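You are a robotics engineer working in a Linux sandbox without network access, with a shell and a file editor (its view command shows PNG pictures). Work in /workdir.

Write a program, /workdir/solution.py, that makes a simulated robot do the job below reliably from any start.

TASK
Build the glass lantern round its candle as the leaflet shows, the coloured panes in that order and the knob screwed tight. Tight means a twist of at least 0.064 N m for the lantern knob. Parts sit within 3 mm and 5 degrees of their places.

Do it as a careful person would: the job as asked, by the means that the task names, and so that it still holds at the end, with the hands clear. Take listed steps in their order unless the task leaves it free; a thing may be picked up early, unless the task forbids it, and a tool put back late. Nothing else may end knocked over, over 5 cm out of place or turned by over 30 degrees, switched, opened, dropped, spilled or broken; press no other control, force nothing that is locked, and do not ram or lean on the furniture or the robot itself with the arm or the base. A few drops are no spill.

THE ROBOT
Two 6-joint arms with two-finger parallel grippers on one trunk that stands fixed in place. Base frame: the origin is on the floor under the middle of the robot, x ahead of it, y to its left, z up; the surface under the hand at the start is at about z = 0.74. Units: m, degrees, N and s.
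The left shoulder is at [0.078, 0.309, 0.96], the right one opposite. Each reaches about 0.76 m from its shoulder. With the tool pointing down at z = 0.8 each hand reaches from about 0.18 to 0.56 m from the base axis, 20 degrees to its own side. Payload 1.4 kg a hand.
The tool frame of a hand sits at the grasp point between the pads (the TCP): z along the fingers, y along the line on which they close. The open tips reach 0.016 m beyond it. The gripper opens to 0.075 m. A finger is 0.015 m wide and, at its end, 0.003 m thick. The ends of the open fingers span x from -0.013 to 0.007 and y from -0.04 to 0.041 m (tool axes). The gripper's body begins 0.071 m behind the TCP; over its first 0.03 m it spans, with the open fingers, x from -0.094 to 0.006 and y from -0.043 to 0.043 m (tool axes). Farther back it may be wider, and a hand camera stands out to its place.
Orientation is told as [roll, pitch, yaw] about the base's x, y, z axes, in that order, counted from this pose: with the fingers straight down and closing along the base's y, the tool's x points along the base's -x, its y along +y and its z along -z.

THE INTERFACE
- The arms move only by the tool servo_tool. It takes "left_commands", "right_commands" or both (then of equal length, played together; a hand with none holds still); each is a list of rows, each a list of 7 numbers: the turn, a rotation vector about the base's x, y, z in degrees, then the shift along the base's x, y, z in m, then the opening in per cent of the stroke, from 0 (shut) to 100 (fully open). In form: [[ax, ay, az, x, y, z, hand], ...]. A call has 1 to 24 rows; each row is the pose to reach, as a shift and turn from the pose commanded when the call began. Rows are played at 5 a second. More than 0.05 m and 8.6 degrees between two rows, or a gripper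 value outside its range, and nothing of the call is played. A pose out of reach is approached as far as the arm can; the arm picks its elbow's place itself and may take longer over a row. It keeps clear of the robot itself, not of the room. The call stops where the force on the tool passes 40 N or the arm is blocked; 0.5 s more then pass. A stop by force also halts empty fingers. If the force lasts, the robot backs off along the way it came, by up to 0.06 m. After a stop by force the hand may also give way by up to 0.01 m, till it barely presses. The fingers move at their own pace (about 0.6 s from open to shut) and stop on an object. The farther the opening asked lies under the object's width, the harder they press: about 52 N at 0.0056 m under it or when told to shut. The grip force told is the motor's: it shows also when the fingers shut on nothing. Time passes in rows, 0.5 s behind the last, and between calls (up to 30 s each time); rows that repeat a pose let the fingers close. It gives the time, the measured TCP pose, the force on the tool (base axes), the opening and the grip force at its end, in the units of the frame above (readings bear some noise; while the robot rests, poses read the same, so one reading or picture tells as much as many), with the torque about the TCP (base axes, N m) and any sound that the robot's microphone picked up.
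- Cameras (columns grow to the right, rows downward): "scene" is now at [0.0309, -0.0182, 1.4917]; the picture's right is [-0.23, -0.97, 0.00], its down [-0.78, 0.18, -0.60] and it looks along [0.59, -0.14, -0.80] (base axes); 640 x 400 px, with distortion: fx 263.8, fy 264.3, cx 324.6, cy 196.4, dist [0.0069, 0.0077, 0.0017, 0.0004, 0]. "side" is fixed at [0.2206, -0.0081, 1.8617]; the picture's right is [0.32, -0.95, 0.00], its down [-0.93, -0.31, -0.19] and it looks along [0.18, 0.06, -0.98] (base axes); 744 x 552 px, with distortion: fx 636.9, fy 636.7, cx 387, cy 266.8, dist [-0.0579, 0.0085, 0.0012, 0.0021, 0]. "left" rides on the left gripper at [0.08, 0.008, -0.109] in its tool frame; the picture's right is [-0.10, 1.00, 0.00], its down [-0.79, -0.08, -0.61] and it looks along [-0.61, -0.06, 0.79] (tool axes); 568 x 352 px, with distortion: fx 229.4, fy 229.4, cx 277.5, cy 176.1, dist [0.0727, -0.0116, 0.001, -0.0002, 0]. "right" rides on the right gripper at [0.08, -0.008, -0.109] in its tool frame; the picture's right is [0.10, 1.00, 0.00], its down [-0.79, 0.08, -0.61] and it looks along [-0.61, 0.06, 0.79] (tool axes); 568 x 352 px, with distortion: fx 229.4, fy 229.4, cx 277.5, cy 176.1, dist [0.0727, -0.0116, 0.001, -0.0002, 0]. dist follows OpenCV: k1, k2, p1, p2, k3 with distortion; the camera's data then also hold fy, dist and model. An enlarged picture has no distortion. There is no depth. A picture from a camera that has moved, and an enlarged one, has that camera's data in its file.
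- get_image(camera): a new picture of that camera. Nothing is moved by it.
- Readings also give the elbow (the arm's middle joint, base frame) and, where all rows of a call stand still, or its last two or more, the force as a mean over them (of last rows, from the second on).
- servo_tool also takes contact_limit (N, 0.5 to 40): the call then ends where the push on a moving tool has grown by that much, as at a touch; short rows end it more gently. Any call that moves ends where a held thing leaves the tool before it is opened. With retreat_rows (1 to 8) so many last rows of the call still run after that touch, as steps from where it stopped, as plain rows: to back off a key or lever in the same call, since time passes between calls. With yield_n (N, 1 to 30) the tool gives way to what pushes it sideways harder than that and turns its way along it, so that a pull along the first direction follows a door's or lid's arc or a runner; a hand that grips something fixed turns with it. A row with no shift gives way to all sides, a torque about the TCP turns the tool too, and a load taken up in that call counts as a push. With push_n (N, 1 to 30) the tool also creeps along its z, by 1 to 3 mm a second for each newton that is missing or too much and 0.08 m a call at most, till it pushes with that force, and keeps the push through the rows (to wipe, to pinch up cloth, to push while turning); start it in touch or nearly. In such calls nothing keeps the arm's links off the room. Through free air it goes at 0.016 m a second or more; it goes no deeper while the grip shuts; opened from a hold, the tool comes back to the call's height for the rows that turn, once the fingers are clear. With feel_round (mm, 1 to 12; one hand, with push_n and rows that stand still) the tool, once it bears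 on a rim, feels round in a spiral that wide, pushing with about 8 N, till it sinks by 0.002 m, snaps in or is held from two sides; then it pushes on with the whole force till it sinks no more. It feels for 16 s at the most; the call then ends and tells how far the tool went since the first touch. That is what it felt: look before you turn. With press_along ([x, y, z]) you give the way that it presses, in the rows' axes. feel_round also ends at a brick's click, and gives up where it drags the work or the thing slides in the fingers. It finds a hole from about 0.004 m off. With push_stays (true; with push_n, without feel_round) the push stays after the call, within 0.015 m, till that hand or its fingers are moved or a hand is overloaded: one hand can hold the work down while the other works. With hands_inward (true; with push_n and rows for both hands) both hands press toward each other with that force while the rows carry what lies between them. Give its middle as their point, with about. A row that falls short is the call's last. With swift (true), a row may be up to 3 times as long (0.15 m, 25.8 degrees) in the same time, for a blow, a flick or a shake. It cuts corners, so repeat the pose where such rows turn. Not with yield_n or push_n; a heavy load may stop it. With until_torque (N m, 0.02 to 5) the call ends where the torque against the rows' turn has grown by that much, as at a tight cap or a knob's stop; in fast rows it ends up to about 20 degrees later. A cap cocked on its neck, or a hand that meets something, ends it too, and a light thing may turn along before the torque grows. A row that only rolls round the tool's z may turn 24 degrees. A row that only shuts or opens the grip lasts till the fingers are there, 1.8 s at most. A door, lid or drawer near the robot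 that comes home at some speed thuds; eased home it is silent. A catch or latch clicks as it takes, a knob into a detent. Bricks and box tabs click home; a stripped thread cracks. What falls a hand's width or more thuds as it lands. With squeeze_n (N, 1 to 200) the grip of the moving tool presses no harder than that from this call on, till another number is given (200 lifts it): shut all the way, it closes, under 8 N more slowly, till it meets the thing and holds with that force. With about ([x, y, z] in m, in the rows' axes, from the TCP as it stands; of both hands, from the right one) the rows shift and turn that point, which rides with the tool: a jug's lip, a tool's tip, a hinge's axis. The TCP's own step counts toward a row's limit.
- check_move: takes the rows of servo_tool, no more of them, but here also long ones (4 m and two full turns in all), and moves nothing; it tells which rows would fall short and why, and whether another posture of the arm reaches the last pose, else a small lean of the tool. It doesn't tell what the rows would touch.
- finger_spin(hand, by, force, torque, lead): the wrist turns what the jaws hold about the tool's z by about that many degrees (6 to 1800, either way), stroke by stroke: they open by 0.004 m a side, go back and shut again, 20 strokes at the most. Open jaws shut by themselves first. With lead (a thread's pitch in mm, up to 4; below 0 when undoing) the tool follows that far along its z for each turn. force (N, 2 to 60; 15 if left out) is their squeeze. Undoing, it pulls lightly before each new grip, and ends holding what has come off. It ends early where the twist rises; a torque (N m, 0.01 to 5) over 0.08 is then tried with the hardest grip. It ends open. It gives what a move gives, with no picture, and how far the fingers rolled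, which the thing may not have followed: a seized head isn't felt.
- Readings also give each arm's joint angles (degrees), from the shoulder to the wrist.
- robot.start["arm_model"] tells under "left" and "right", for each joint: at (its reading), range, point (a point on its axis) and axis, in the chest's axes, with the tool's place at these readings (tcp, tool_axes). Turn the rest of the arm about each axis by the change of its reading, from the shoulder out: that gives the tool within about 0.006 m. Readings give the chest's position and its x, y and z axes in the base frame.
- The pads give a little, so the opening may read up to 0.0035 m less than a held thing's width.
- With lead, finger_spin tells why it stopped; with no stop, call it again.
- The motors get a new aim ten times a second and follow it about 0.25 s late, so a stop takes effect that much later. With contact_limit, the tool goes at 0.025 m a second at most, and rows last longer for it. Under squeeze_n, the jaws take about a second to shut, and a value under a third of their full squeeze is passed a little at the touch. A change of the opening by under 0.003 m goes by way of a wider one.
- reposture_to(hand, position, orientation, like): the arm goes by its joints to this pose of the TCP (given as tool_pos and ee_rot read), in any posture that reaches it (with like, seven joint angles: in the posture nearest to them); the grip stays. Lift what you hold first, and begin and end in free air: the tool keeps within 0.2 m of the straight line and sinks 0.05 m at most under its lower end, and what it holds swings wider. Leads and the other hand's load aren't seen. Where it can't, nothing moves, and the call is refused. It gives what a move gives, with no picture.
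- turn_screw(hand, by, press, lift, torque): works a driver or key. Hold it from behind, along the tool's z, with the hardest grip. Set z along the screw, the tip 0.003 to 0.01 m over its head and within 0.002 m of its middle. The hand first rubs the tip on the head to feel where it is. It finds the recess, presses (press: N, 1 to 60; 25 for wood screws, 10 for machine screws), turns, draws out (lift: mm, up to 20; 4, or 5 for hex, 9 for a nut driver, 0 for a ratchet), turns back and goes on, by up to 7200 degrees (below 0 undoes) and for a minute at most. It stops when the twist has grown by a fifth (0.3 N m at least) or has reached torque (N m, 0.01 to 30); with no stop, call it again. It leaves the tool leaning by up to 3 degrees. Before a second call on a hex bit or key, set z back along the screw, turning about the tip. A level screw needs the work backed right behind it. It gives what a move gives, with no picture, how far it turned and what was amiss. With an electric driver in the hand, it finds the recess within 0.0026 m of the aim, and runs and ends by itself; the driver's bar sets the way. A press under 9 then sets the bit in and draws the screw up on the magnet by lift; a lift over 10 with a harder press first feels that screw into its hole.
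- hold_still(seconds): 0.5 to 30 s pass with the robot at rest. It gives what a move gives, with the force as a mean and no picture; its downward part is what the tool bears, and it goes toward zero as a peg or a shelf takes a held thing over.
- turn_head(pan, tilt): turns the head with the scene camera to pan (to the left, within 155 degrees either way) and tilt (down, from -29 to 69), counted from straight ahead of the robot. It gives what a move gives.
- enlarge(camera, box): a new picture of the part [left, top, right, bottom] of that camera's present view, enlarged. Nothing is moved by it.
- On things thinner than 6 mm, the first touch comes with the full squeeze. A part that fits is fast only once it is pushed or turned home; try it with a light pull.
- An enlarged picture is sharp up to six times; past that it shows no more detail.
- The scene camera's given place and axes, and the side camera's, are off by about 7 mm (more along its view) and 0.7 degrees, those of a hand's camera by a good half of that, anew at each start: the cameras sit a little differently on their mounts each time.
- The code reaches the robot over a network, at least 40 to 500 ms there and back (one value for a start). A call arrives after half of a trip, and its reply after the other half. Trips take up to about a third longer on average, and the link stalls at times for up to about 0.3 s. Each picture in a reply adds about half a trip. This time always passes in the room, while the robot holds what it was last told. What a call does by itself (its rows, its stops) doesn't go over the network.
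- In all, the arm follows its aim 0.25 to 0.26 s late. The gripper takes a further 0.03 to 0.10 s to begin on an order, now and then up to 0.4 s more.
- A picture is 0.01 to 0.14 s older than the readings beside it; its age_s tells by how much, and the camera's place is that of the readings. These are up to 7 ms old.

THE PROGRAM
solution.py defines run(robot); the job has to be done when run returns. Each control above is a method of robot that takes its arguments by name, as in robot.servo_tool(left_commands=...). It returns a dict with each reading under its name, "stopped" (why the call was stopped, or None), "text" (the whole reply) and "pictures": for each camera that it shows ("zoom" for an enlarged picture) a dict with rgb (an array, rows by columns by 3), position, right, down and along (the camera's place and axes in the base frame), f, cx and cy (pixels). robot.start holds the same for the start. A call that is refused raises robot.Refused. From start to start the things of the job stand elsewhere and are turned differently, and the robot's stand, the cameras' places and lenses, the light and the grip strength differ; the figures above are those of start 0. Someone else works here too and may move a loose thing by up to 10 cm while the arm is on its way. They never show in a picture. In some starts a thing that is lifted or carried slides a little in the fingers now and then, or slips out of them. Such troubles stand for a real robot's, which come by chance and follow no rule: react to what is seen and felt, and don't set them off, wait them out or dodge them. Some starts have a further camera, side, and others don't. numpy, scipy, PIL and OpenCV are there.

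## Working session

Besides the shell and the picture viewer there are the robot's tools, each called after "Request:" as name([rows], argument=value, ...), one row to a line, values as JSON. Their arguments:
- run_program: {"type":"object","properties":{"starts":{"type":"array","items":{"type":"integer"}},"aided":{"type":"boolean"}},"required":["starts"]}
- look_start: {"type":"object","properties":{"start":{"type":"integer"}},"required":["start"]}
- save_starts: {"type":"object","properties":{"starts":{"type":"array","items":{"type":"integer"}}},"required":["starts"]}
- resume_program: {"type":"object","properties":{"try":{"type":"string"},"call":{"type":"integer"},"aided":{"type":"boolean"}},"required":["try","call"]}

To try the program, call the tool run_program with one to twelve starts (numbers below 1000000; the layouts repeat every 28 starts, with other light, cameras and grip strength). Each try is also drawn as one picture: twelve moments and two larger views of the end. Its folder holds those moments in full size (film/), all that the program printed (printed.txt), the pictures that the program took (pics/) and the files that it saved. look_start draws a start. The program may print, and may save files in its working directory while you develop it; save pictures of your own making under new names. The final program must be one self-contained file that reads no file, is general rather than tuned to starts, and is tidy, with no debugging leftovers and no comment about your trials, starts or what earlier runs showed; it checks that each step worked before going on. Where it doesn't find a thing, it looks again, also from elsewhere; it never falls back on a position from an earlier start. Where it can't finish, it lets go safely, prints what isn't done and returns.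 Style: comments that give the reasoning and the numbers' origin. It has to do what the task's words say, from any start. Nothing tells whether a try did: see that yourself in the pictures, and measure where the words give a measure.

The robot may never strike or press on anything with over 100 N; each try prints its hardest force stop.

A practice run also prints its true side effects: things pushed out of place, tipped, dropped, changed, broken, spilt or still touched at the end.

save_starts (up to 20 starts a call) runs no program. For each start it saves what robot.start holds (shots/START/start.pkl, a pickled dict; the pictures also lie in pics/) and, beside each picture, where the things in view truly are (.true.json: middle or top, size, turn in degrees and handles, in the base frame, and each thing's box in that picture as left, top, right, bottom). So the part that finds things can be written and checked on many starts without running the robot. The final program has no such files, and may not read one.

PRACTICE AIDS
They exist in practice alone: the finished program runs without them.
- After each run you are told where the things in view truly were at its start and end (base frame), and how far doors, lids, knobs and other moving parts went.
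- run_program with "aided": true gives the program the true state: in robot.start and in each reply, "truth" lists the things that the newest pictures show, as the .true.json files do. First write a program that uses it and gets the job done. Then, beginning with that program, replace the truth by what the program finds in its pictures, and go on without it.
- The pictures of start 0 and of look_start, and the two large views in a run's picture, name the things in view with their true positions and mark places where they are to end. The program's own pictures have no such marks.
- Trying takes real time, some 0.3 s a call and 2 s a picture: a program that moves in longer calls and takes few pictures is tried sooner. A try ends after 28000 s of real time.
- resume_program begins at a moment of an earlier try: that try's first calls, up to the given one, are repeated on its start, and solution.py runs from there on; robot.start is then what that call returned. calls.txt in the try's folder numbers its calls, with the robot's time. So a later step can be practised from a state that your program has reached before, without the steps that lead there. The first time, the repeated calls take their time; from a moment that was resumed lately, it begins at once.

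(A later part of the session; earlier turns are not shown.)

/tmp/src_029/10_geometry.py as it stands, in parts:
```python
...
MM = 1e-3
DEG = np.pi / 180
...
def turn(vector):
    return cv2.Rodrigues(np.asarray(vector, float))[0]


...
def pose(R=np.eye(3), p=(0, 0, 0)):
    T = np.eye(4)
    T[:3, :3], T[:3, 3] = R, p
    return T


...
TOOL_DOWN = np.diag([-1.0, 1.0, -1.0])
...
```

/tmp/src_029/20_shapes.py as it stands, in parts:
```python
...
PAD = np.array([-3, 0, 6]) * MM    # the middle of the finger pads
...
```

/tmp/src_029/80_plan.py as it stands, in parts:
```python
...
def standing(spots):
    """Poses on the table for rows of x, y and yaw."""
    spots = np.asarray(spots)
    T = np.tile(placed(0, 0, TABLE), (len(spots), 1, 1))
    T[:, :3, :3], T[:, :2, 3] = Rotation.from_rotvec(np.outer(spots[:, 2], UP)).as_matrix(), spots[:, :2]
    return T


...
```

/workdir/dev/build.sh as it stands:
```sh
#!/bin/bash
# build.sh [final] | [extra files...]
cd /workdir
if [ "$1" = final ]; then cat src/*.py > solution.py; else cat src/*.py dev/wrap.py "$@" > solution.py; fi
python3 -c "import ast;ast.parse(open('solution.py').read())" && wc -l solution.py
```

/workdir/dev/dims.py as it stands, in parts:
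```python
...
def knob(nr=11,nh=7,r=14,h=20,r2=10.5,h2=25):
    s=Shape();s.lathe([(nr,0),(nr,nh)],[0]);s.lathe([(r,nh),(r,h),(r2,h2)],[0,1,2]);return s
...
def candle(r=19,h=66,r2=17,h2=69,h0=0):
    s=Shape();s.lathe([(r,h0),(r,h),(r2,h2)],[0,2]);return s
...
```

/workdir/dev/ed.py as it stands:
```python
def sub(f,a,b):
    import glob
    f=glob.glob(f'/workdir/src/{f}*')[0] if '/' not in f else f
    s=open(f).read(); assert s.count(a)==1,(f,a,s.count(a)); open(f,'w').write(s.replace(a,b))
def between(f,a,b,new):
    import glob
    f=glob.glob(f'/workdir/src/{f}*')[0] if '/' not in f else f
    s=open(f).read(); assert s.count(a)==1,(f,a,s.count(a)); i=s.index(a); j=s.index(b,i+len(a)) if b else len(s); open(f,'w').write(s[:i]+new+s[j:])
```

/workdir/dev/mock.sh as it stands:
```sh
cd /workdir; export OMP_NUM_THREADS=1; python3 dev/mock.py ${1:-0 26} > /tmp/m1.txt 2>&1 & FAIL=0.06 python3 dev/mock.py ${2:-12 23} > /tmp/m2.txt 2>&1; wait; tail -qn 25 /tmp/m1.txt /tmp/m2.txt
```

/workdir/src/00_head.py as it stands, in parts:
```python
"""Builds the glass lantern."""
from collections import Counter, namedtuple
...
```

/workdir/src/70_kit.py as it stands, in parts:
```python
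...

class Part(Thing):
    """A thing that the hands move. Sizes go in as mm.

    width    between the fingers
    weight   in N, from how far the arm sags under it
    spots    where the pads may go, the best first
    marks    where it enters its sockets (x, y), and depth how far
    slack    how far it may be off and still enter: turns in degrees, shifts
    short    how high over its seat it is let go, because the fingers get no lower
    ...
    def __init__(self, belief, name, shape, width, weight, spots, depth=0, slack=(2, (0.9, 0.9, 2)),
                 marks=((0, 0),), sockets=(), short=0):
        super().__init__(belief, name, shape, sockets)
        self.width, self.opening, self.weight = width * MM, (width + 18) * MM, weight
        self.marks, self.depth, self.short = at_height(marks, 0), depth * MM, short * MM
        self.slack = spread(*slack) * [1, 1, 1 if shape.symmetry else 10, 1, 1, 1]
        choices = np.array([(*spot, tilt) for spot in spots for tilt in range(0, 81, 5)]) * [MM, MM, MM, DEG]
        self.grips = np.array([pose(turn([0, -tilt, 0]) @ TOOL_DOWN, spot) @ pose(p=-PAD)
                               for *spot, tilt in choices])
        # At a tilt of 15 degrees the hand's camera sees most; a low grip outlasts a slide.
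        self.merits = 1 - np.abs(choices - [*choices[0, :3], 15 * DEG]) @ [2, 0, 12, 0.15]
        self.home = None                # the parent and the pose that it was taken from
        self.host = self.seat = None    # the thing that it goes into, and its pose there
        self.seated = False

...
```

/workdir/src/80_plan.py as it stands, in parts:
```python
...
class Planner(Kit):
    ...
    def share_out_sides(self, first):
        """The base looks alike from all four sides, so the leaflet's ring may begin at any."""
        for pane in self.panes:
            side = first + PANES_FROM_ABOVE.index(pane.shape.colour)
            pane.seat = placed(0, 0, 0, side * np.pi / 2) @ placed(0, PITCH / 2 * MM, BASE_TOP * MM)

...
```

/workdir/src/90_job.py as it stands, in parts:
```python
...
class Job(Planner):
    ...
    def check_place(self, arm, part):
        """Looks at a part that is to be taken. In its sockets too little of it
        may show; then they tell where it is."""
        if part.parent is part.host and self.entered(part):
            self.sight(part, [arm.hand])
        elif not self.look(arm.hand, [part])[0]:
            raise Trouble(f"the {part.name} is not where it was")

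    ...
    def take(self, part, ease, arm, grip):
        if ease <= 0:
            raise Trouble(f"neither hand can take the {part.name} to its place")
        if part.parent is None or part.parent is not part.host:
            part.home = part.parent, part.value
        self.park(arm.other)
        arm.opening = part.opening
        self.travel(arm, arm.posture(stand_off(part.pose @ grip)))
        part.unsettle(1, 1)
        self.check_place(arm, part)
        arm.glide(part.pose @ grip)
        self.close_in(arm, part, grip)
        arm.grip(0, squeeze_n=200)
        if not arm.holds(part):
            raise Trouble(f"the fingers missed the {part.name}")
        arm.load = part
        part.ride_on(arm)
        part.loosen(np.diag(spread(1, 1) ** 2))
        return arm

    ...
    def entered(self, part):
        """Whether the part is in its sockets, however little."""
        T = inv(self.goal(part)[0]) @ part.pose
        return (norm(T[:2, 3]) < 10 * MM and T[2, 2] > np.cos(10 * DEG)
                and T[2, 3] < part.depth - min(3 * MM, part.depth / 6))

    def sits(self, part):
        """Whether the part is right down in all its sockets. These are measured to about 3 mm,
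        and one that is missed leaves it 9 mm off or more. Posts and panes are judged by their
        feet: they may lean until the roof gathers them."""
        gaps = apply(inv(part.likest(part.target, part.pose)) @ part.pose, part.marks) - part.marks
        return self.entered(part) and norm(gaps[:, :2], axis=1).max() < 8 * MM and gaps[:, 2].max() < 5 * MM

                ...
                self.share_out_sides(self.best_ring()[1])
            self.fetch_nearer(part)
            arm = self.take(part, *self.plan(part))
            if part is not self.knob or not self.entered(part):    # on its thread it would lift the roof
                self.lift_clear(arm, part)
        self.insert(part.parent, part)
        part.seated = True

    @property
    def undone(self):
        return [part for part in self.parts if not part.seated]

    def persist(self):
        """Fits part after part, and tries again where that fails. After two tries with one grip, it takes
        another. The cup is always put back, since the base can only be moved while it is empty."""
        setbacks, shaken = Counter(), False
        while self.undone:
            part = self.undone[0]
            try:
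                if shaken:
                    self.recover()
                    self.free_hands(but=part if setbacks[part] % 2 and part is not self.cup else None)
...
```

View /workdir/runs/031_start128/film.png

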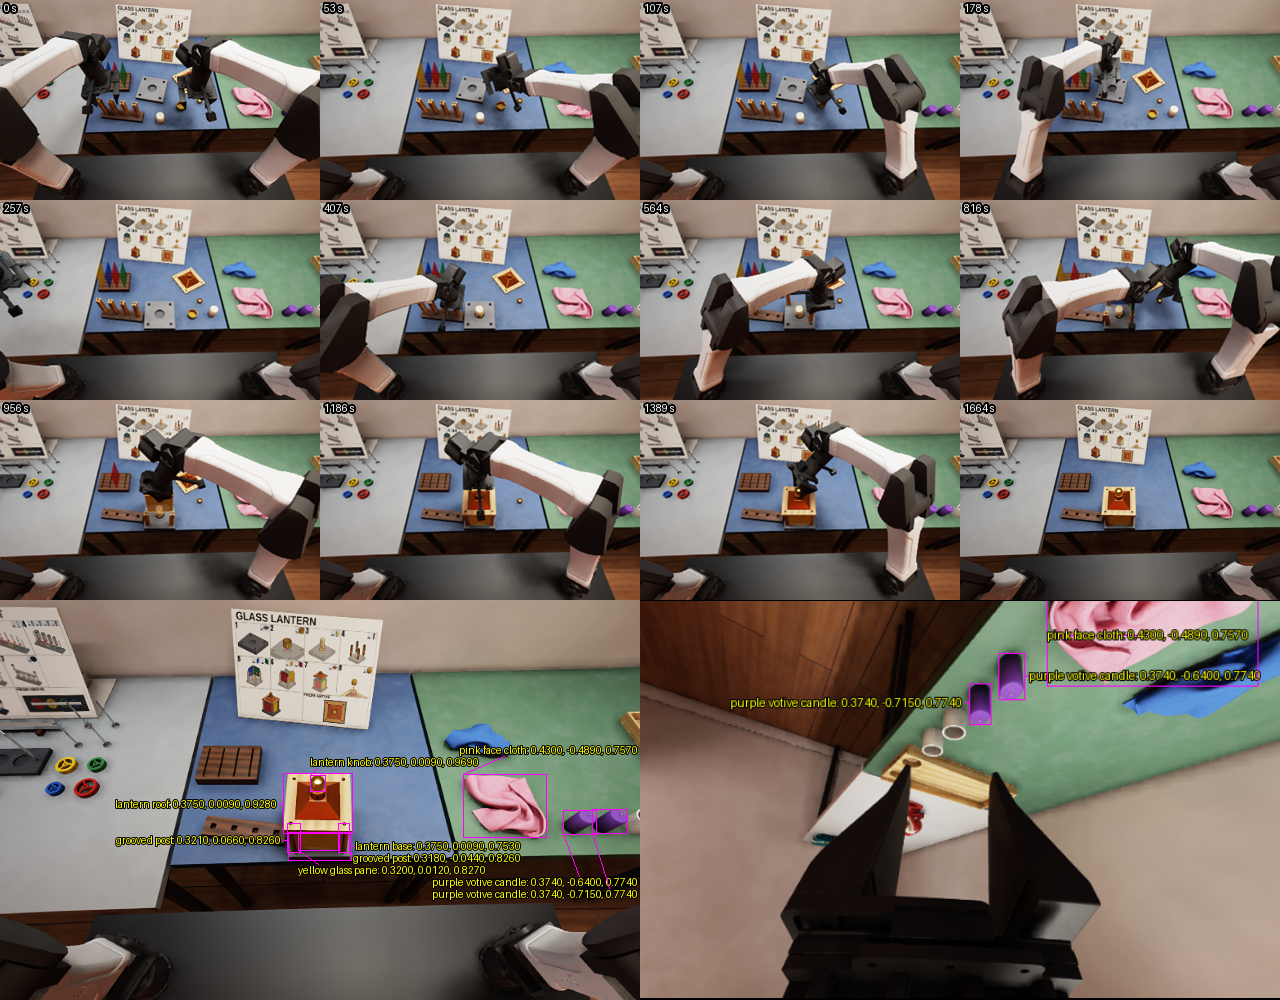

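```bash
cd /workdir
python3 - <<'E'
exec(open('/workdir/dev/ed.py').read())
sub('00','"""Builds the glass lantern."""','''"""Builds the glass lantern round its candle.

The leaflet's steps: cup, candle, four posts, the blue and green panes,
the yellow and red panes, roof, knob.

The parts fit to half a millimetre, while the arms are soft and their readings
are millimetres and degrees off. So no move is taken on trust:
- The outlines of the parts are fitted to enlarged pictures. One filter turns
  the fits into the parts' poses and into the robot's own errors.
- A part is brought over its sockets while both hands and the head watch it, and
  is then lowered lightly. It counts as fitted only once it is seen to sit there.
- If the hands can't reach over all four sides of the base where it stands,
  the empty base is first slid to where they can.
- After any mishap the hands draw back, things are looked for anew,
  and the step is tried again.

Units are metres and radians, unless a comment says otherwise. A pose is a 4 x 4
matrix; a twist is a small turn (three numbers) followed by a shift (three more).
"""''')
sub('70','''class Part(Thing):''','''def grip_at(spot, tilt):
    """The tool's pose on a part, with the pads at the spot (mm) and the fingers tilted from upright (degrees)."""
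    return pose(turn([0, -tilt * DEG, 0]) @ TOOL_DOWN, np.array(spot) * MM) @ pose(p=-PAD)


class Part(Thing):''')
between('70','''        choices = np.array(''','''        self.home = None''','''        choices = np.array([(*spot, tilt) for spot in spots for tilt in range(0, 81, 5)])
        self.grips = np.array([grip_at(spot, tilt) for *spot, tilt in choices])
        # At a tilt of 15 degrees the hand's camera sees most; a low grip outlasts a slide.
        self.merits = 1 - np.abs(choices - [*spots[0], 15]) @ [2 * MM, 0, 12 * MM, 0.15 * DEG]
''')
sub('80','''        for pane in self.panes:
            tools = standing(spots)[:, None, None] @ (pane.seat @ pane.turns)[:, None] @ pane.grips[23:32:2]
''','''        grips = [grip_at((20, 0, 103), tilt) for tilt in range(30, 71, 10)]    # a few middling ones do for ranking
        for pane in self.panes:
            tools = standing(spots)[:, None, None] @ (pane.seat @ pane.turns)[:, None] @ grips
''')
E
bash dev/build.sh; bash dev/mock.sh
```

```text
2256 solution.py
  in_step left False moved [0. 0. 0. 0. 0. 0.] strain [ 0. -0.  0.  0. -0. -0.]
  move r [492 -65 828] err [ 0.7 -1.3 -0. ] dq [-0.16  0.    0.    0.   -0.    0.  ] w69.5 F [0, 0, 0] Tz 0
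  File "/workdir/src/90_job.py", line 126, in entered
  File "/workdir/src/90_job.py", line 113, in goal
  File "/workdir/src/70_kit.py", line 44, in target
AttributeError: 'NoneType' object has no attribute 'pose'
0 calls 12 t 30 cpu 12
  in_step left False moved [0. 0. 0. 0. 0. 0.] strain [0. 0. 0. 0. 0. 0.]
  move r [379  87 828] err [ 1.1 -0.9 -0. ] dq [-0.17  0.    0.    0.   -0.    0.  ] w69.5 F [0, 0, 0] Tz 0
  File "/workdir/src/90_job.py", line 126, in entered
  File "/workdir/src/90_job.py", line 113, in goal
  File "/workdir/src/70_kit.py", line 44, in target
AttributeError: 'NoneType' object has no attribute 'pose'
26 calls 2 t 8 cpu 2
  in_step right False moved [0. 0. 0. 0. 0. 0.] strain [0. 0. 0. 0. 0. 0.]
  move l [535  98 827] err [ 0.6  1.4 -0. ] dq [0.16 0.   0.   0.   0.   0.  ] w69.5 F [0, 0, 0] Tz 0
  File "/workdir/src/90_job.py", line 126, in entered
  File "/workdir/src/90_job.py", line 113, in goal
  File "/workdir/src/70_kit.py", line 44, in target
AttributeError: 'NoneType' object has no attribute 'pose'
12 calls 2 t 7 cpu 3
  in_step left False moved [0. 0. 0. 0. 0. 0.] strain [ 0. -0.  0.  0. -0. -0.]
  move r [477  43 824] err [ 1.  -1.2 -0. ] dq [-0.17  0.    0.    0.    0.    0.  ] w69.5 F [0, 0, 0] Tz 0
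  File "/workdir/src/90_job.py", line 126, in entered
  File "/workdir/src/90_job.py", line 113, in goal
  File "/workdir/src/70_kit.py", line 44, in target
AttributeError: 'NoneType' object has no attribute 'pose'
23 calls 13 t 33 cpu 12
```

```bash
cd /workdir; python3 - <<'E'
exec(open('/workdir/dev/ed.py').read())
sub('70','''    @property
    def target(self):''','''    @property
    def on_host(self):
        return self.host is not None and self.parent is self.host

    @property
    def target(self):''')
sub('90','if part.parent is part.host and self.entered(part):','if part.on_host and self.entered(part):')
sub('90','if part.parent is None or part.parent is not part.host:','if not part.on_host:')
E
bash dev/build.sh; bash dev/mock.sh
```

```text
2260 solution.py
The lantern is built and its knob is tight.
0 calls 254 t 764 cpu 43
The lantern is built and its knob is tight.
26 calls 244 t 753 cpu 24
At the cup: the base does not follow the hand.
At the yellow pane: the yellow pane is not where it was.
At the yellow pane: the yellow pane is not where it was.
At the roof: the roof is not where it was.
The lantern is built and its knob is tight.
12 calls 287 t 855 cpu 24
At the cup: the base does not follow the hand.
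At the cup: the base is not where it was.
The lantern is built and its knob is tight.
23 calls 284 t 845 cpu 139
```

Request:
run_program(starts=[129,130,131,132,133,134,136,137,139])

```text
start 129: the program ran to its end; ended at 1367 s after 994 calls; force stops 0; side effects: none; picture: runs/032_start129/film.png
truly, at the start (base frame, m): lantern base middle [0.463, -0.021, 0.753], turned -92.0 degrees; grooved post middle [0.309, 0.279, 0.824], turned -86.0 degrees; grooved post middle [0.313, 0.225, 0.824], turned -86.0 degrees; grooved post middle [0.317, 0.171, 0.824], turned -86.0 degrees; grooved post middle [0.321, 0.117, 0.824], turned -86.0 degrees; red glass pane middle [0.479, 0.191, 0.809], turned 5.0 degrees; yellow glass pane middle [0.473, 0.271, 0.809], turned 5.0 degrees; green glass pane middle [0.483, 0.149, 0.809], turned 5.0 degrees; blue glass pane middle [0.476, 0.229, 0.809], turned 5.0 degrees; brass candle cup middle [0.321, -0.064, 0.756], turned 105.0 degrees; cream pillar candle middle [0.479, -0.164, 0.778], turned -4.0 degrees; lantern roof middle [0.472, -0.275, 0.776], turned 86.0 degrees; lantern knob middle [0.276, -0.278, 0.754], turned 141.0 degrees; red centring cap middle [0.424, 0.6, 0.747], turned -90.0 degrees; post holder middle [0.315, 0.198, 0.752], turned -86.0 degrees; blue centring cap middle [0.424, 0.685, 0.747], turned -90.0 degrees
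truly, at the end (base frame, m): lantern base middle [0.4, 0.015, 0.753], turned -86.0 degrees; grooved post middle [0.451, 0.074, 0.826], turned -86.0 degrees; grooved post middle [0.349, -0.044, 0.826], turned -176.0 degrees; grooved post middle [0.341, 0.066, 0.826], turned -175.0 degrees; grooved post middle [0.459, -0.036, 0.826], turned -175.0 degrees; red glass pane middle [0.396, 0.07, 0.827], turned 4.0 degrees; yellow glass pane middle [0.346, 0.011, 0.827], turned -86.0 degrees; green glass pane middle [0.404, -0.04, 0.827], turned 4.0 degrees; blue glass pane middle [0.454, 0.019, 0.827], turned -86.0 degrees; brass candle cup middle [0.401, 0.015, 0.766], turned 46.0 degrees; cream pillar candle middle [0.4, 0.016, 0.793], turned 39.0 degrees; lantern roof middle [0.4, 0.015, 0.927], turned 95.0 degrees; lantern knob middle [0.258, 0.499, 0.753], turned -42.0 degrees; pink face cloth middle [0.33, -0.539, 0.757], its own corners [[0.324, -0.448, 0.743], [0.292, -0.563, 0.743], [0.401, -0.567, 0.753], [0.422, -0.451, 0.743]], 42% lying open; purple votive candle middle [0.274, -0.69, 0.774], turned -90.0 degrees; purple votive candle middle [0.274, -0.765, 0.774], turned -90.0 degrees
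At the knob: the left arm stopped in row 12 (left hand): the held thing left the tool; the commanded pose is now the measured one.
At the knob: the roof has come off its pins.
At the roof: the knob has left the fingers.
At the knob: the knob is not to be seen.
At the knob: the knob is not to be seen.
solution.py:598: RuntimeWarning: overflow encountered in square
  return (1 / (1 + (self.gaps[(k % DIRECTIONS, *self.index(pixels))] / tolerance) ** 2)).mean(-1)
At the knob: the knob is not to be seen.
At the knob: the knob is not to be seen.
At the knob: something has been moved.
At the knob: something has been moved.
At the knob: something has been moved.
At the knob: the knob is not to be seen.
Giving up: the knob could not be fitted.
Not fitted: knob.

start 130: the program ran to its end; ended at 1153 s after 673 calls; force stops 0; side effects: none; picture: runs/032_start130/film.png
truly, at the start (base frame, m): lantern base middle [0.562, 0.15, 0.753], turned 87.0 degrees; grooved post middle [0.396, 0.393, 0.824], turned -107.0 degrees; grooved post middle [0.381, 0.341, 0.824], turned -107.0 degrees; grooved post middle [0.365, 0.289, 0.824], turned -107.0 degrees; grooved post middle [0.35, 0.238, 0.824], turned -107.0 degrees; red glass pane middle [0.593, 0.332, 0.809], turned -12.0 degrees; yellow glass pane middle [0.609, 0.41, 0.809], turned -12.0 degrees; green glass pane middle [0.584, 0.291, 0.809], turned -12.0 degrees; blue glass pane middle [0.6, 0.369, 0.809], turned -12.0 degrees; brass candle cup middle [0.38, 0.108, 0.756], turned -170.0 degrees; cream pillar candle middle [0.411, 0.001, 0.778], turned 114.0 degrees; lantern roof middle [0.624, -0.086, 0.776], turned -139.0 degrees; lantern knob middle [0.418, -0.151, 0.754], turned 173.0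 degrees; post holder middle [0.373, 0.315, 0.752], turned -107.0 degrees; pink face cloth middle [0.43, -0.388, 0.757], its own corners [[0.424, -0.298, 0.743], [0.392, -0.413, 0.743], [0.5, -0.417, 0.753], [0.522, -0.301, 0.743]], 42% lying open
truly, at the end (base frame, m): lantern base middle [0.472, 0.188, 0.753], turned 125.0 degrees; grooved post middle [0.396, 0.201, 0.826], turned -145.0 degrees; grooved post middle [0.549, 0.174, 0.826], turned -145.0 degrees; grooved post middle [0.486, 0.264, 0.826], turned -145.0 degrees; grooved post middle [0.459, 0.111, 0.826], turned -145.0 degrees; red glass pane middle [0.518, 0.219, 0.827], turned -56.0 degrees; yellow glass pane middle [0.441, 0.232, 0.827], turned 35.0 degrees; green glass pane middle [0.428, 0.155, 0.827], turned -55.0 degrees; blue glass pane middle [0.504, 0.143, 0.827], turned 35.0 degrees; brass candle cup middle [0.471, 0.187, 0.766], turned -119.0 degrees; cream pillar candle middle [0.471, 0.187, 0.793], turned 168.0 degrees; lantern roof middle [0.472, 0.188, 0.928], turned -146.0 degrees; lantern knob middle [0.472, 0.188, 0.969], turned -97.0 degrees; purple votive candle middle [0.374, -0.54, 0.774], turned -90.0 degrees; purple votive candle middle [0.374, -0.615, 0.774], turned -90.0 degrees; pink face cloth middle [0.43, -0.388, 0.757], its own corners [[0.424, -0.298, 0.743], [0.392, -0.413, 0.743], [0.5, -0.417, 0.753], [0.522, -0.301, 0.743]], 42% lying open
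The lantern is built and its knob is tight.

start 131: the program ran to its end; ended at 1290 s after 708 calls; force stops 0; side effects: none; picture: runs/032_start131/film.png
truly, at the start (base frame, m): lantern base middle [0.421, -0.118, 0.753], turned 12.0 degrees; grooved post middle [0.3, 0.184, 0.824], turned -100.0 degrees; grooved post middle [0.291, 0.131, 0.824], turned -100.0 degrees; grooved post middle [0.281, 0.078, 0.824], turned -100.0 degrees; grooved post middle [0.272, 0.024, 0.824], turned -100.0 degrees; red glass pane middle [0.453, 0.12, 0.809], turned 25.0 degrees; yellow glass pane middle [0.419, 0.192, 0.809], turned 25.0 degrees; green glass pane middle [0.471, 0.082, 0.809], turned 25.0 degrees; blue glass pane middle [0.437, 0.154, 0.809], turned 25.0 degrees; brass candle cup middle [0.291, -0.074, 0.756], turned 174.0 degrees; cream pillar candle middle [0.27, -0.247, 0.778], turned 145.0 degrees; lantern roof middle [0.465, -0.341, 0.776], turned 108.0 degrees; lantern knob middle [0.34, -0.356, 0.754], turned -129.0 degrees; red centring cap middle [0.424, 0.55, 0.747], turned -90.0 degrees; green centring cap middle [0.504, 0.55, 0.747], turned -90.0 degrees; blue centring cap middle [0.424, 0.635, 0.747], turned -90.0 degrees
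truly, at the end (base frame, m): lantern base middle [0.407, -0.108, 0.753], turned -6.0 degrees; grooved post middle [0.358, -0.047, 0.826], turned -96.0 degrees; grooved post middle [0.346, -0.157, 0.826], turned 174.0 degrees; grooved post middle [0.468, -0.059, 0.826], turned 174.0 degrees; grooved post middle [0.455, -0.169, 0.826], turned 173.0 degrees; red glass pane middle [0.461, -0.114, 0.827], turned 83.0 degrees; yellow glass pane middle [0.414, -0.053, 0.827], turned -7.0 degrees; green glass pane middle [0.352, -0.101, 0.827], turned 83.0 degrees; blue glass pane middle [0.401, -0.163, 0.827], turned -7.0 degrees; brass candle cup middle [0.407, -0.108, 0.766], turned -134.0 degrees; cream pillar candle middle [0.407, -0.107, 0.793], turned 106.0 degrees; lantern roof middle [0.407, -0.108, 0.927], turned 83.0 degrees; lantern knob middle [0.407, -0.108, 0.969], turned -1.0 degrees; pink face cloth middle [0.33, -0.589, 0.757], its own corners [[0.324, -0.498, 0.743], [0.291, -0.613, 0.743], [0.4, -0.617, 0.753], [0.422, -0.501, 0.743]], 42% lying open; purple votive candle middle [0.274, -0.74, 0.774], turned -90.0 degrees; red centring cap middle [0.424, 0.55, 0.747], turned -90.0 degrees
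The lantern is built and its knob is tight.

start 132: the program ran to its end; ended at 1265 s after 690 calls; force stops 0; side effects: none; picture: runs/032_start132/film.png
truly, at the start (base frame, m): lantern base middle [0.534, 0.111, 0.753], turned -93.0 degrees; grooved post middle [0.394, 0.35, 0.824], turned -105.0 degrees; grooved post middle [0.38, 0.297, 0.824], turned -105.0 degrees; grooved post middle [0.366, 0.245, 0.824], turned -105.0 degrees; grooved post middle [0.353, 0.193, 0.824], turned -105.0 degrees; red glass pane middle [0.607, 0.293, 0.809], turned -3.0 degrees; yellow glass pane middle [0.612, 0.373, 0.809], turned -3.0 degrees; green glass pane middle [0.605, 0.251, 0.809], turned -3.0 degrees; blue glass pane middle [0.609, 0.331, 0.809], turned -3.0 degrees; brass candle cup middle [0.4, -0.105, 0.756], turned -137.0 degrees; cream pillar candle middle [0.348, 0.021, 0.778], turned -26.0 degrees; lantern roof middle [0.554, -0.108, 0.776], turned -105.0 degrees; lantern knob middle [0.371, 0.092, 0.754], turned 106.0 degrees; post holder middle [0.373, 0.271, 0.752], turned -105.0 degrees; pane holder middle [0.608, 0.312, 0.754], turned -93.0 degrees
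truly, at the end (base frame, m): lantern base middle [0.483, 0.109, 0.753], turned -70.0 degrees; grooved post middle [0.412, 0.142, 0.826], turned -160.0 degrees; grooved post middle [0.553, 0.076, 0.826], turned -160.0 degrees; grooved post middle [0.449, 0.039, 0.826], turned -160.0 degrees; grooved post middle [0.516, 0.179, 0.826], turned -70.0 degrees; red glass pane middle [0.465, 0.161, 0.827], turned 19.0 degrees; yellow glass pane middle [0.431, 0.09, 0.827], turned -71.0 degrees; green glass pane middle [0.501, 0.057, 0.827], turned 19.0 degrees; blue glass pane middle [0.534, 0.128, 0.827], turned -71.0 degrees; brass candle cup middle [0.482, 0.11, 0.766], turned -99.0 degrees; cream pillar candle middle [0.483, 0.11, 0.793], turned 8.0 degrees; lantern roof middle [0.483, 0.109, 0.928], turned -71.0 degrees; lantern knob middle [0.483, 0.109, 0.969], turned 110.0 degrees; purple votive candle middle [0.374, -0.59, 0.774], turned -90.0 degrees; purple votive candle middle [0.374, -0.665, 0.774], turned -90.0 degrees; pink face cloth middle [0.43, -0.438, 0.757], its own corners [[0.424, -0.348, 0.743], [0.392, -0.463, 0.743], [0.5, -0.467, 0.753], [0.522, -0.351, 0.743]], 42% lying open
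The lantern is built and its knob is tight.

start 133: the program ran to its end; ended at 1256 s after 720 calls; force stops 0; side effects: none; picture: runs/032_start133/film.png
truly, at the start (base frame, m): lantern base middle [0.533, 0.004, 0.753], turned -84.0 degrees; grooved post middle [0.346, 0.25, 0.824], turned -84.0 degrees; grooved post middle [0.352, 0.197, 0.824], turned -84.0 degrees; grooved post middle [0.357, 0.143, 0.824], turned -84.0 degrees; grooved post middle [0.363, 0.089, 0.824], turned -84.0 degrees; red glass pane middle [0.531, 0.172, 0.809], turned -4.0 degrees; yellow glass pane middle [0.536, 0.251, 0.809], turned -4.0 degrees; green glass pane middle [0.528, 0.13, 0.809], turned -4.0 degrees; blue glass pane middle [0.534, 0.21, 0.809], turned -4.0 degrees; brass candle cup middle [0.395, -0.228, 0.756], turned 48.0 degrees; cream pillar candle middle [0.382, -0.118, 0.778], turned -122.0 degrees; lantern roof middle [0.596, -0.222, 0.776], turned 178.0 degrees; lantern knob middle [0.48, -0.151, 0.754], turned -63.0 degrees; red centring cap middle [0.524, 0.6, 0.747], turned -90.0 degrees; post holder middle [0.355, 0.17, 0.752], turned -84.0 degrees; blue centring cap middle [0.524, 0.685, 0.747], turned -90.0 degrees
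truly, at the end (base frame, m): lantern base middle [0.383, -0.027, 0.753], turned -90.0 degrees; grooved post middle [0.327, -0.081, 0.826], turned -180.0 degrees; grooved post middle [0.328, 0.029, 0.826], turned -90.0 degrees; grooved post middle [0.438, 0.028, 0.826], turned -90.0 degrees; grooved post middle [0.438, -0.082, 0.826], turned 179.0 degrees; red glass pane middle [0.383, -0.082, 0.827], turned -1.0 degrees; yellow glass pane middle [0.438, -0.027, 0.827], turned -91.0 degrees; green glass pane middle [0.384, 0.028, 0.827], turned -1.0 degrees; blue glass pane middle [0.328, -0.025, 0.827], turned -91.0 degrees; brass candle cup middle [0.381, -0.026, 0.766], turned 80.0 degrees; cream pillar candle middle [0.382, -0.025, 0.793], turned -104.0 degrees; lantern roof middle [0.383, -0.026, 0.928], turned 179.0 degrees; lantern knob middle [0.383, -0.026, 0.969], turned -14.0 degrees; purple votive candle middle [0.374, -0.69, 0.774], turned -90.0 degrees; pink face cloth middle [0.43, -0.539, 0.757], its own corners [[0.424, -0.448, 0.743], [0.391, -0.563, 0.743], [0.5, -0.567, 0.753], [0.522, -0.451, 0.743]], 42% lying open; purple votive candle middle [0.374, -0.765, 0.774], turned -90.0 degrees
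The lantern is built and its knob is tight.

start 134: the program ran to its end; ended at 1166 s after 662 calls; force stops 0; side effects: none; picture: runs/032_start134/film.png
truly, at the start (base frame, m): lantern base middle [0.506, 0.141, 0.753], turned -98.0 degrees; grooved post middle [0.306, 0.411, 0.824], turned -90.0 degrees; grooved post middle [0.306, 0.357, 0.824], turned -90.0 degrees; grooved post middle [0.306, 0.303, 0.824], turned -90.0 degrees; grooved post middle [0.306, 0.249, 0.824], turned -90.0 degrees; red glass pane middle [0.556, 0.342, 0.809], turned 4.0 degrees; yellow glass pane middle [0.55, 0.421, 0.809], turned 4.0 degrees; green glass pane middle [0.559, 0.3, 0.809], turned 4.0 degrees; blue glass pane middle [0.553, 0.379, 0.809], turned 4.0 degrees; brass candle cup middle [0.351, 0.121, 0.756], turned 162.0 degrees; cream pillar candle middle [0.374, 0.034, 0.778], turned -1.0 degrees; lantern roof middle [0.515, -0.105, 0.776], turned -74.0 degrees; lantern knob middle [0.348, -0.088, 0.754], turned -28.0 degrees; post holder middle [0.306, 0.33, 0.752], turned -90.0 degrees; pane holder middle [0.554, 0.36, 0.754], turned -86.0 degrees; pink face cloth middle [0.38, -0.389, 0.757], its own corners [[0.374, -0.298, 0.743], [0.341, -0.413, 0.743], [0.45, -0.417, 0.753], [0.472, -0.301, 0.743]], 42% lying open
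truly, at the end (base frame, m): lantern base middle [0.443, 0.177, 0.753], turned -57.0 degrees; grooved post middle [0.427, 0.101, 0.826], turned -147.0 degrees; grooved post middle [0.519, 0.161, 0.826], turned -147.0 degrees; grooved post middle [0.367, 0.193, 0.826], turned -147.0 degrees; grooved post middle [0.46, 0.253, 0.826], turned -147.0 degrees; red glass pane middle [0.397, 0.147, 0.827], turned -58.0 degrees; yellow glass pane middle [0.473, 0.131, 0.827], turned 32.0 degrees; green glass pane middle [0.49, 0.206, 0.827], turned -58.0 degrees; blue glass pane middle [0.414, 0.223, 0.827], turned 32.0 degrees; brass candle cup middle [0.442, 0.177, 0.766], turned 131.0 degrees; cream pillar candle middle [0.441, 0.177, 0.793], turned 43.0 degrees; lantern roof middle [0.443, 0.177, 0.928], turned -58.0 degrees; lantern knob middle [0.443, 0.177, 0.969], turned 52.0 degrees; purple votive candle middle [0.324, -0.54, 0.774], turned -90.0 degrees; purple votive candle middle [0.324, -0.615, 0.774], turned -90.0 degrees; pink face cloth middle [0.38, -0.389, 0.757], its own corners [[0.374, -0.298, 0.743], [0.341, -0.413, 0.743], [0.45, -0.417, 0.753], [0.472, -0.301, 0.743]], 42% lying open
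The lantern is built and its knob is tight.

start 136: the program ran to its end; ended at 1333 s after 736 calls; force stops 0; side effects: none; picture: runs/032_start136/film.png
truly, at the start (base frame, m): lantern base middle [0.574, 0.049, 0.753], turned 8.0 degrees; grooved post middle [0.368, 0.333, 0.824], turned -98.0 degrees; grooved post middle [0.361, 0.279, 0.824], turned -98.0 degrees; grooved post middle [0.353, 0.226, 0.824], turned -98.0 degrees; grooved post middle [0.346, 0.172, 0.824], turned -98.0 degrees; red glass pane middle [0.542, 0.277, 0.809], turned -8.0 degrees; yellow glass pane middle [0.553, 0.356, 0.809], turned -8.0 degrees; green glass pane middle [0.536, 0.235, 0.809], turned -8.0 degrees; blue glass pane middle [0.547, 0.314, 0.809], turned -8.0 degrees; brass candle cup middle [0.639, -0.129, 0.756], turned -112.0 degrees; cream pillar candle middle [0.397, 0.084, 0.778], turned -12.0 degrees; lantern roof middle [0.485, -0.154, 0.776], turned 170.0 degrees; lantern knob middle [0.341, -0.176, 0.754], turned -129.0 degrees; post holder middle [0.357, 0.253, 0.752], turned -98.0 degrees; pane holder middle [0.544, 0.295, 0.754], turned -98.0 degrees; red centring cap middle [0.524, 0.7, 0.747], turned -90.0 degrees
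truly, at the end (base frame, m): lantern base middle [0.379, 0.05, 0.753], turned 3.0 degrees; grooved post middle [0.432, 0.107, 0.826], turned -87.0 degrees; grooved post middle [0.326, -0.008, 0.826], turned -88.0 degrees; grooved post middle [0.436, -0.003, 0.826], turned -87.0 degrees; grooved post middle [0.322, 0.103, 0.826], turned -87.0 degrees; red glass pane middle [0.324, 0.047, 0.827], turned -88.0 degrees; yellow glass pane middle [0.381, -0.005, 0.827], turned 2.0 degrees; green glass pane middle [0.434, 0.051, 0.827], turned -88.0 degrees; blue glass pane middle [0.377, 0.105, 0.827], turned 2.0 degrees; brass candle cup middle [0.379, 0.05, 0.766], turned -112.0 degrees; cream pillar candle middle [0.38, 0.05, 0.793], turned -23.0 degrees; lantern roof middle [0.379, 0.05, 0.928], turned -88.0 degrees; lantern knob middle [0.379, 0.05, 0.969], turned -50.0 degrees; purple votive candle middle [0.374, -0.59, 0.774], turned -90.0 degrees; purple votive candle middle [0.374, -0.665, 0.774], turned -90.0 degrees; pink face cloth middle [0.43, -0.438, 0.757], its own corners [[0.424, -0.348, 0.743], [0.392, -0.463, 0.743], [0.5, -0.467, 0.753], [0.522, -0.351, 0.743]], 42% lying open
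The lantern is built and its knob is tight.

start 137: the program ran to its end; ended at 1497 s after 737 calls; force stops 0; side effects: none; picture: runs/032_start137/film.png
truly, at the start (base frame, m): lantern base middle [0.527, 0.123, 0.753], turned -22.0 degrees; grooved post middle [0.326, 0.41, 0.824], turned -100.0 degrees; grooved post middle [0.317, 0.357, 0.824], turned -100.0 degrees; grooved post middle [0.308, 0.304, 0.824], turned -100.0 degrees; grooved post middle [0.298, 0.251, 0.824], turned -100.0 degrees; red glass pane middle [0.502, 0.324, 0.809], turned -19.0 degrees; yellow glass pane middle [0.528, 0.399, 0.809], turned -19.0 degrees; green glass pane middle [0.488, 0.284, 0.809], turned -19.0 degrees; blue glass pane middle [0.514, 0.359, 0.809], turned -19.0 degrees; brass candle cup middle [0.362, 0.18, 0.756], turned -174.0 degrees; cream pillar candle middle [0.307, 0.05, 0.778], turned -9.0 degrees; lantern roof middle [0.561, -0.091, 0.776], turned -50.0 degrees; lantern knob middle [0.352, -0.004, 0.754], turned -4.0 degrees; post holder middle [0.312, 0.331, 0.752], turned -100.0 degrees; pane holder middle [0.508, 0.342, 0.754], turned -109.0 degrees
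truly, at the end (base frame, m): lantern base middle [0.425, 0.102, 0.753], turned -74.0 degrees; grooved post middle [0.463, 0.169, 0.826], turned -75.0 degrees; grooved post middle [0.357, 0.14, 0.826], turned -75.0 degrees; grooved post middle [0.492, 0.063, 0.826], turned -165.0 degrees; grooved post middle [0.386, 0.034, 0.826], turned -164.0 degrees; red glass pane middle [0.478, 0.115, 0.827], turned -75.0 degrees; yellow glass pane middle [0.411, 0.155, 0.827], turned 15.0 degrees; green glass pane middle [0.372, 0.087, 0.827], turned -75.0 degrees; blue glass pane middle [0.439, 0.049, 0.827], turned 15.0 degrees; brass candle cup middle [0.424, 0.103, 0.766], turned -92.0 degrees; cream pillar candle middle [0.425, 0.102, 0.793], turned 18.0 degrees; lantern roof middle [0.425, 0.102, 0.928], turned -75.0 degrees; lantern knob middle [0.425, 0.102, 0.969], turned -9.0 degrees; purple votive candle middle [0.324, -0.54, 0.774], turned -90.0 degrees; purple votive candle middle [0.324, -0.615, 0.774], turned -90.0 degrees; pink face cloth middle [0.38, -0.389, 0.757], its own corners [[0.374, -0.298, 0.743], [0.341, -0.413, 0.743], [0.45, -0.417, 0.753], [0.472, -0.301, 0.743]], 42% lying open
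The lantern is built and its knob is tight.

start 139: the program ran to its end; ended at 1370 s after 752 calls; force stops 0; side effects: none; picture: runs/032_start139/film.png
truly, at the start (base frame, m): lantern base middle [0.481, 0.063, 0.753], turned 0.0 degrees; grooved post middle [0.324, 0.265, 0.824], turned -85.0 degrees; grooved post middle [0.329, 0.211, 0.824], turned -85.0 degrees; grooved post middle [0.333, 0.157, 0.824], turned -85.0 degrees; grooved post middle [0.338, 0.103, 0.824], turned -85.0 degrees; red glass pane middle [0.467, 0.238, 0.809], turned -10.0 degrees; yellow glass pane middle [0.481, 0.317, 0.809], turned -10.0 degrees; green glass pane middle [0.461, 0.197, 0.809], turned -10.0 degrees; blue glass pane middle [0.474, 0.276, 0.809], turned -10.0 degrees; brass candle cup middle [0.313, -0.238, 0.756], turned -149.0 degrees; cream pillar candle middle [0.426, -0.258, 0.778], turned -48.0 degrees; lantern roof middle [0.454, -0.124, 0.776], turned -164.0 degrees; lantern knob middle [0.316, -0.109, 0.754], turned -142.0 degrees; post holder middle [0.331, 0.184, 0.752], turned -85.0 degrees; pane holder middle [0.471, 0.257, 0.754], turned -100.0 degrees; pink face cloth middle [0.38, -0.489, 0.757], its own corners [[0.374, -0.398, 0.743], [0.341, -0.513, 0.743], [0.45, -0.517, 0.753], [0.472, -0.401, 0.743]], 42% lying open
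truly, at the end (base frame, m): lantern base middle [0.463, 0.053, 0.753], turned 12.0 degrees; grooved post middle [0.42, -0.012, 0.826], turned -169.0 degrees; grooved post middle [0.398, 0.096, 0.826], turned -78.0 degrees; grooved post middle [0.505, 0.119, 0.826], turned -78.0 degrees; grooved post middle [0.528, 0.011, 0.826], turned -168.0 degrees; red glass pane middle [0.474, 0.0, 0.827], turned 11.0 degrees; yellow glass pane middle [0.517, 0.064, 0.827], turned -79.0 degrees; green glass pane middle [0.453, 0.108, 0.827], turned 11.0 degrees; blue glass pane middle [0.409, 0.042, 0.827], turned -79.0 degrees; brass candle cup middle [0.462, 0.054, 0.766], turned -157.0 degrees; cream pillar candle middle [0.463, 0.054, 0.793], turned -12.0 degrees; lantern roof middle [0.463, 0.053, 0.928], turned -169.0 degrees; lantern knob middle [0.463, 0.053, 0.969], turned -44.0 degrees; purple votive candle middle [0.324, -0.64, 0.774], turned -90.0 degrees; pink face cloth middle [0.38, -0.489, 0.757], its own corners [[0.374, -0.398, 0.743], [0.341, -0.513, 0.743], [0.45, -0.517, 0.753], [0.472, -0.401, 0.743]], 42% lying open; purple votive candle middle [0.324, -0.715, 0.774], turned -90.0 degrees
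At the candle: the right arm stopped in row 9 (right hand): the held thing left the tool; the commanded pose is now the measured one.
At the knob: the knob is not where it was.
The lantern is built and its knob is tight.
```

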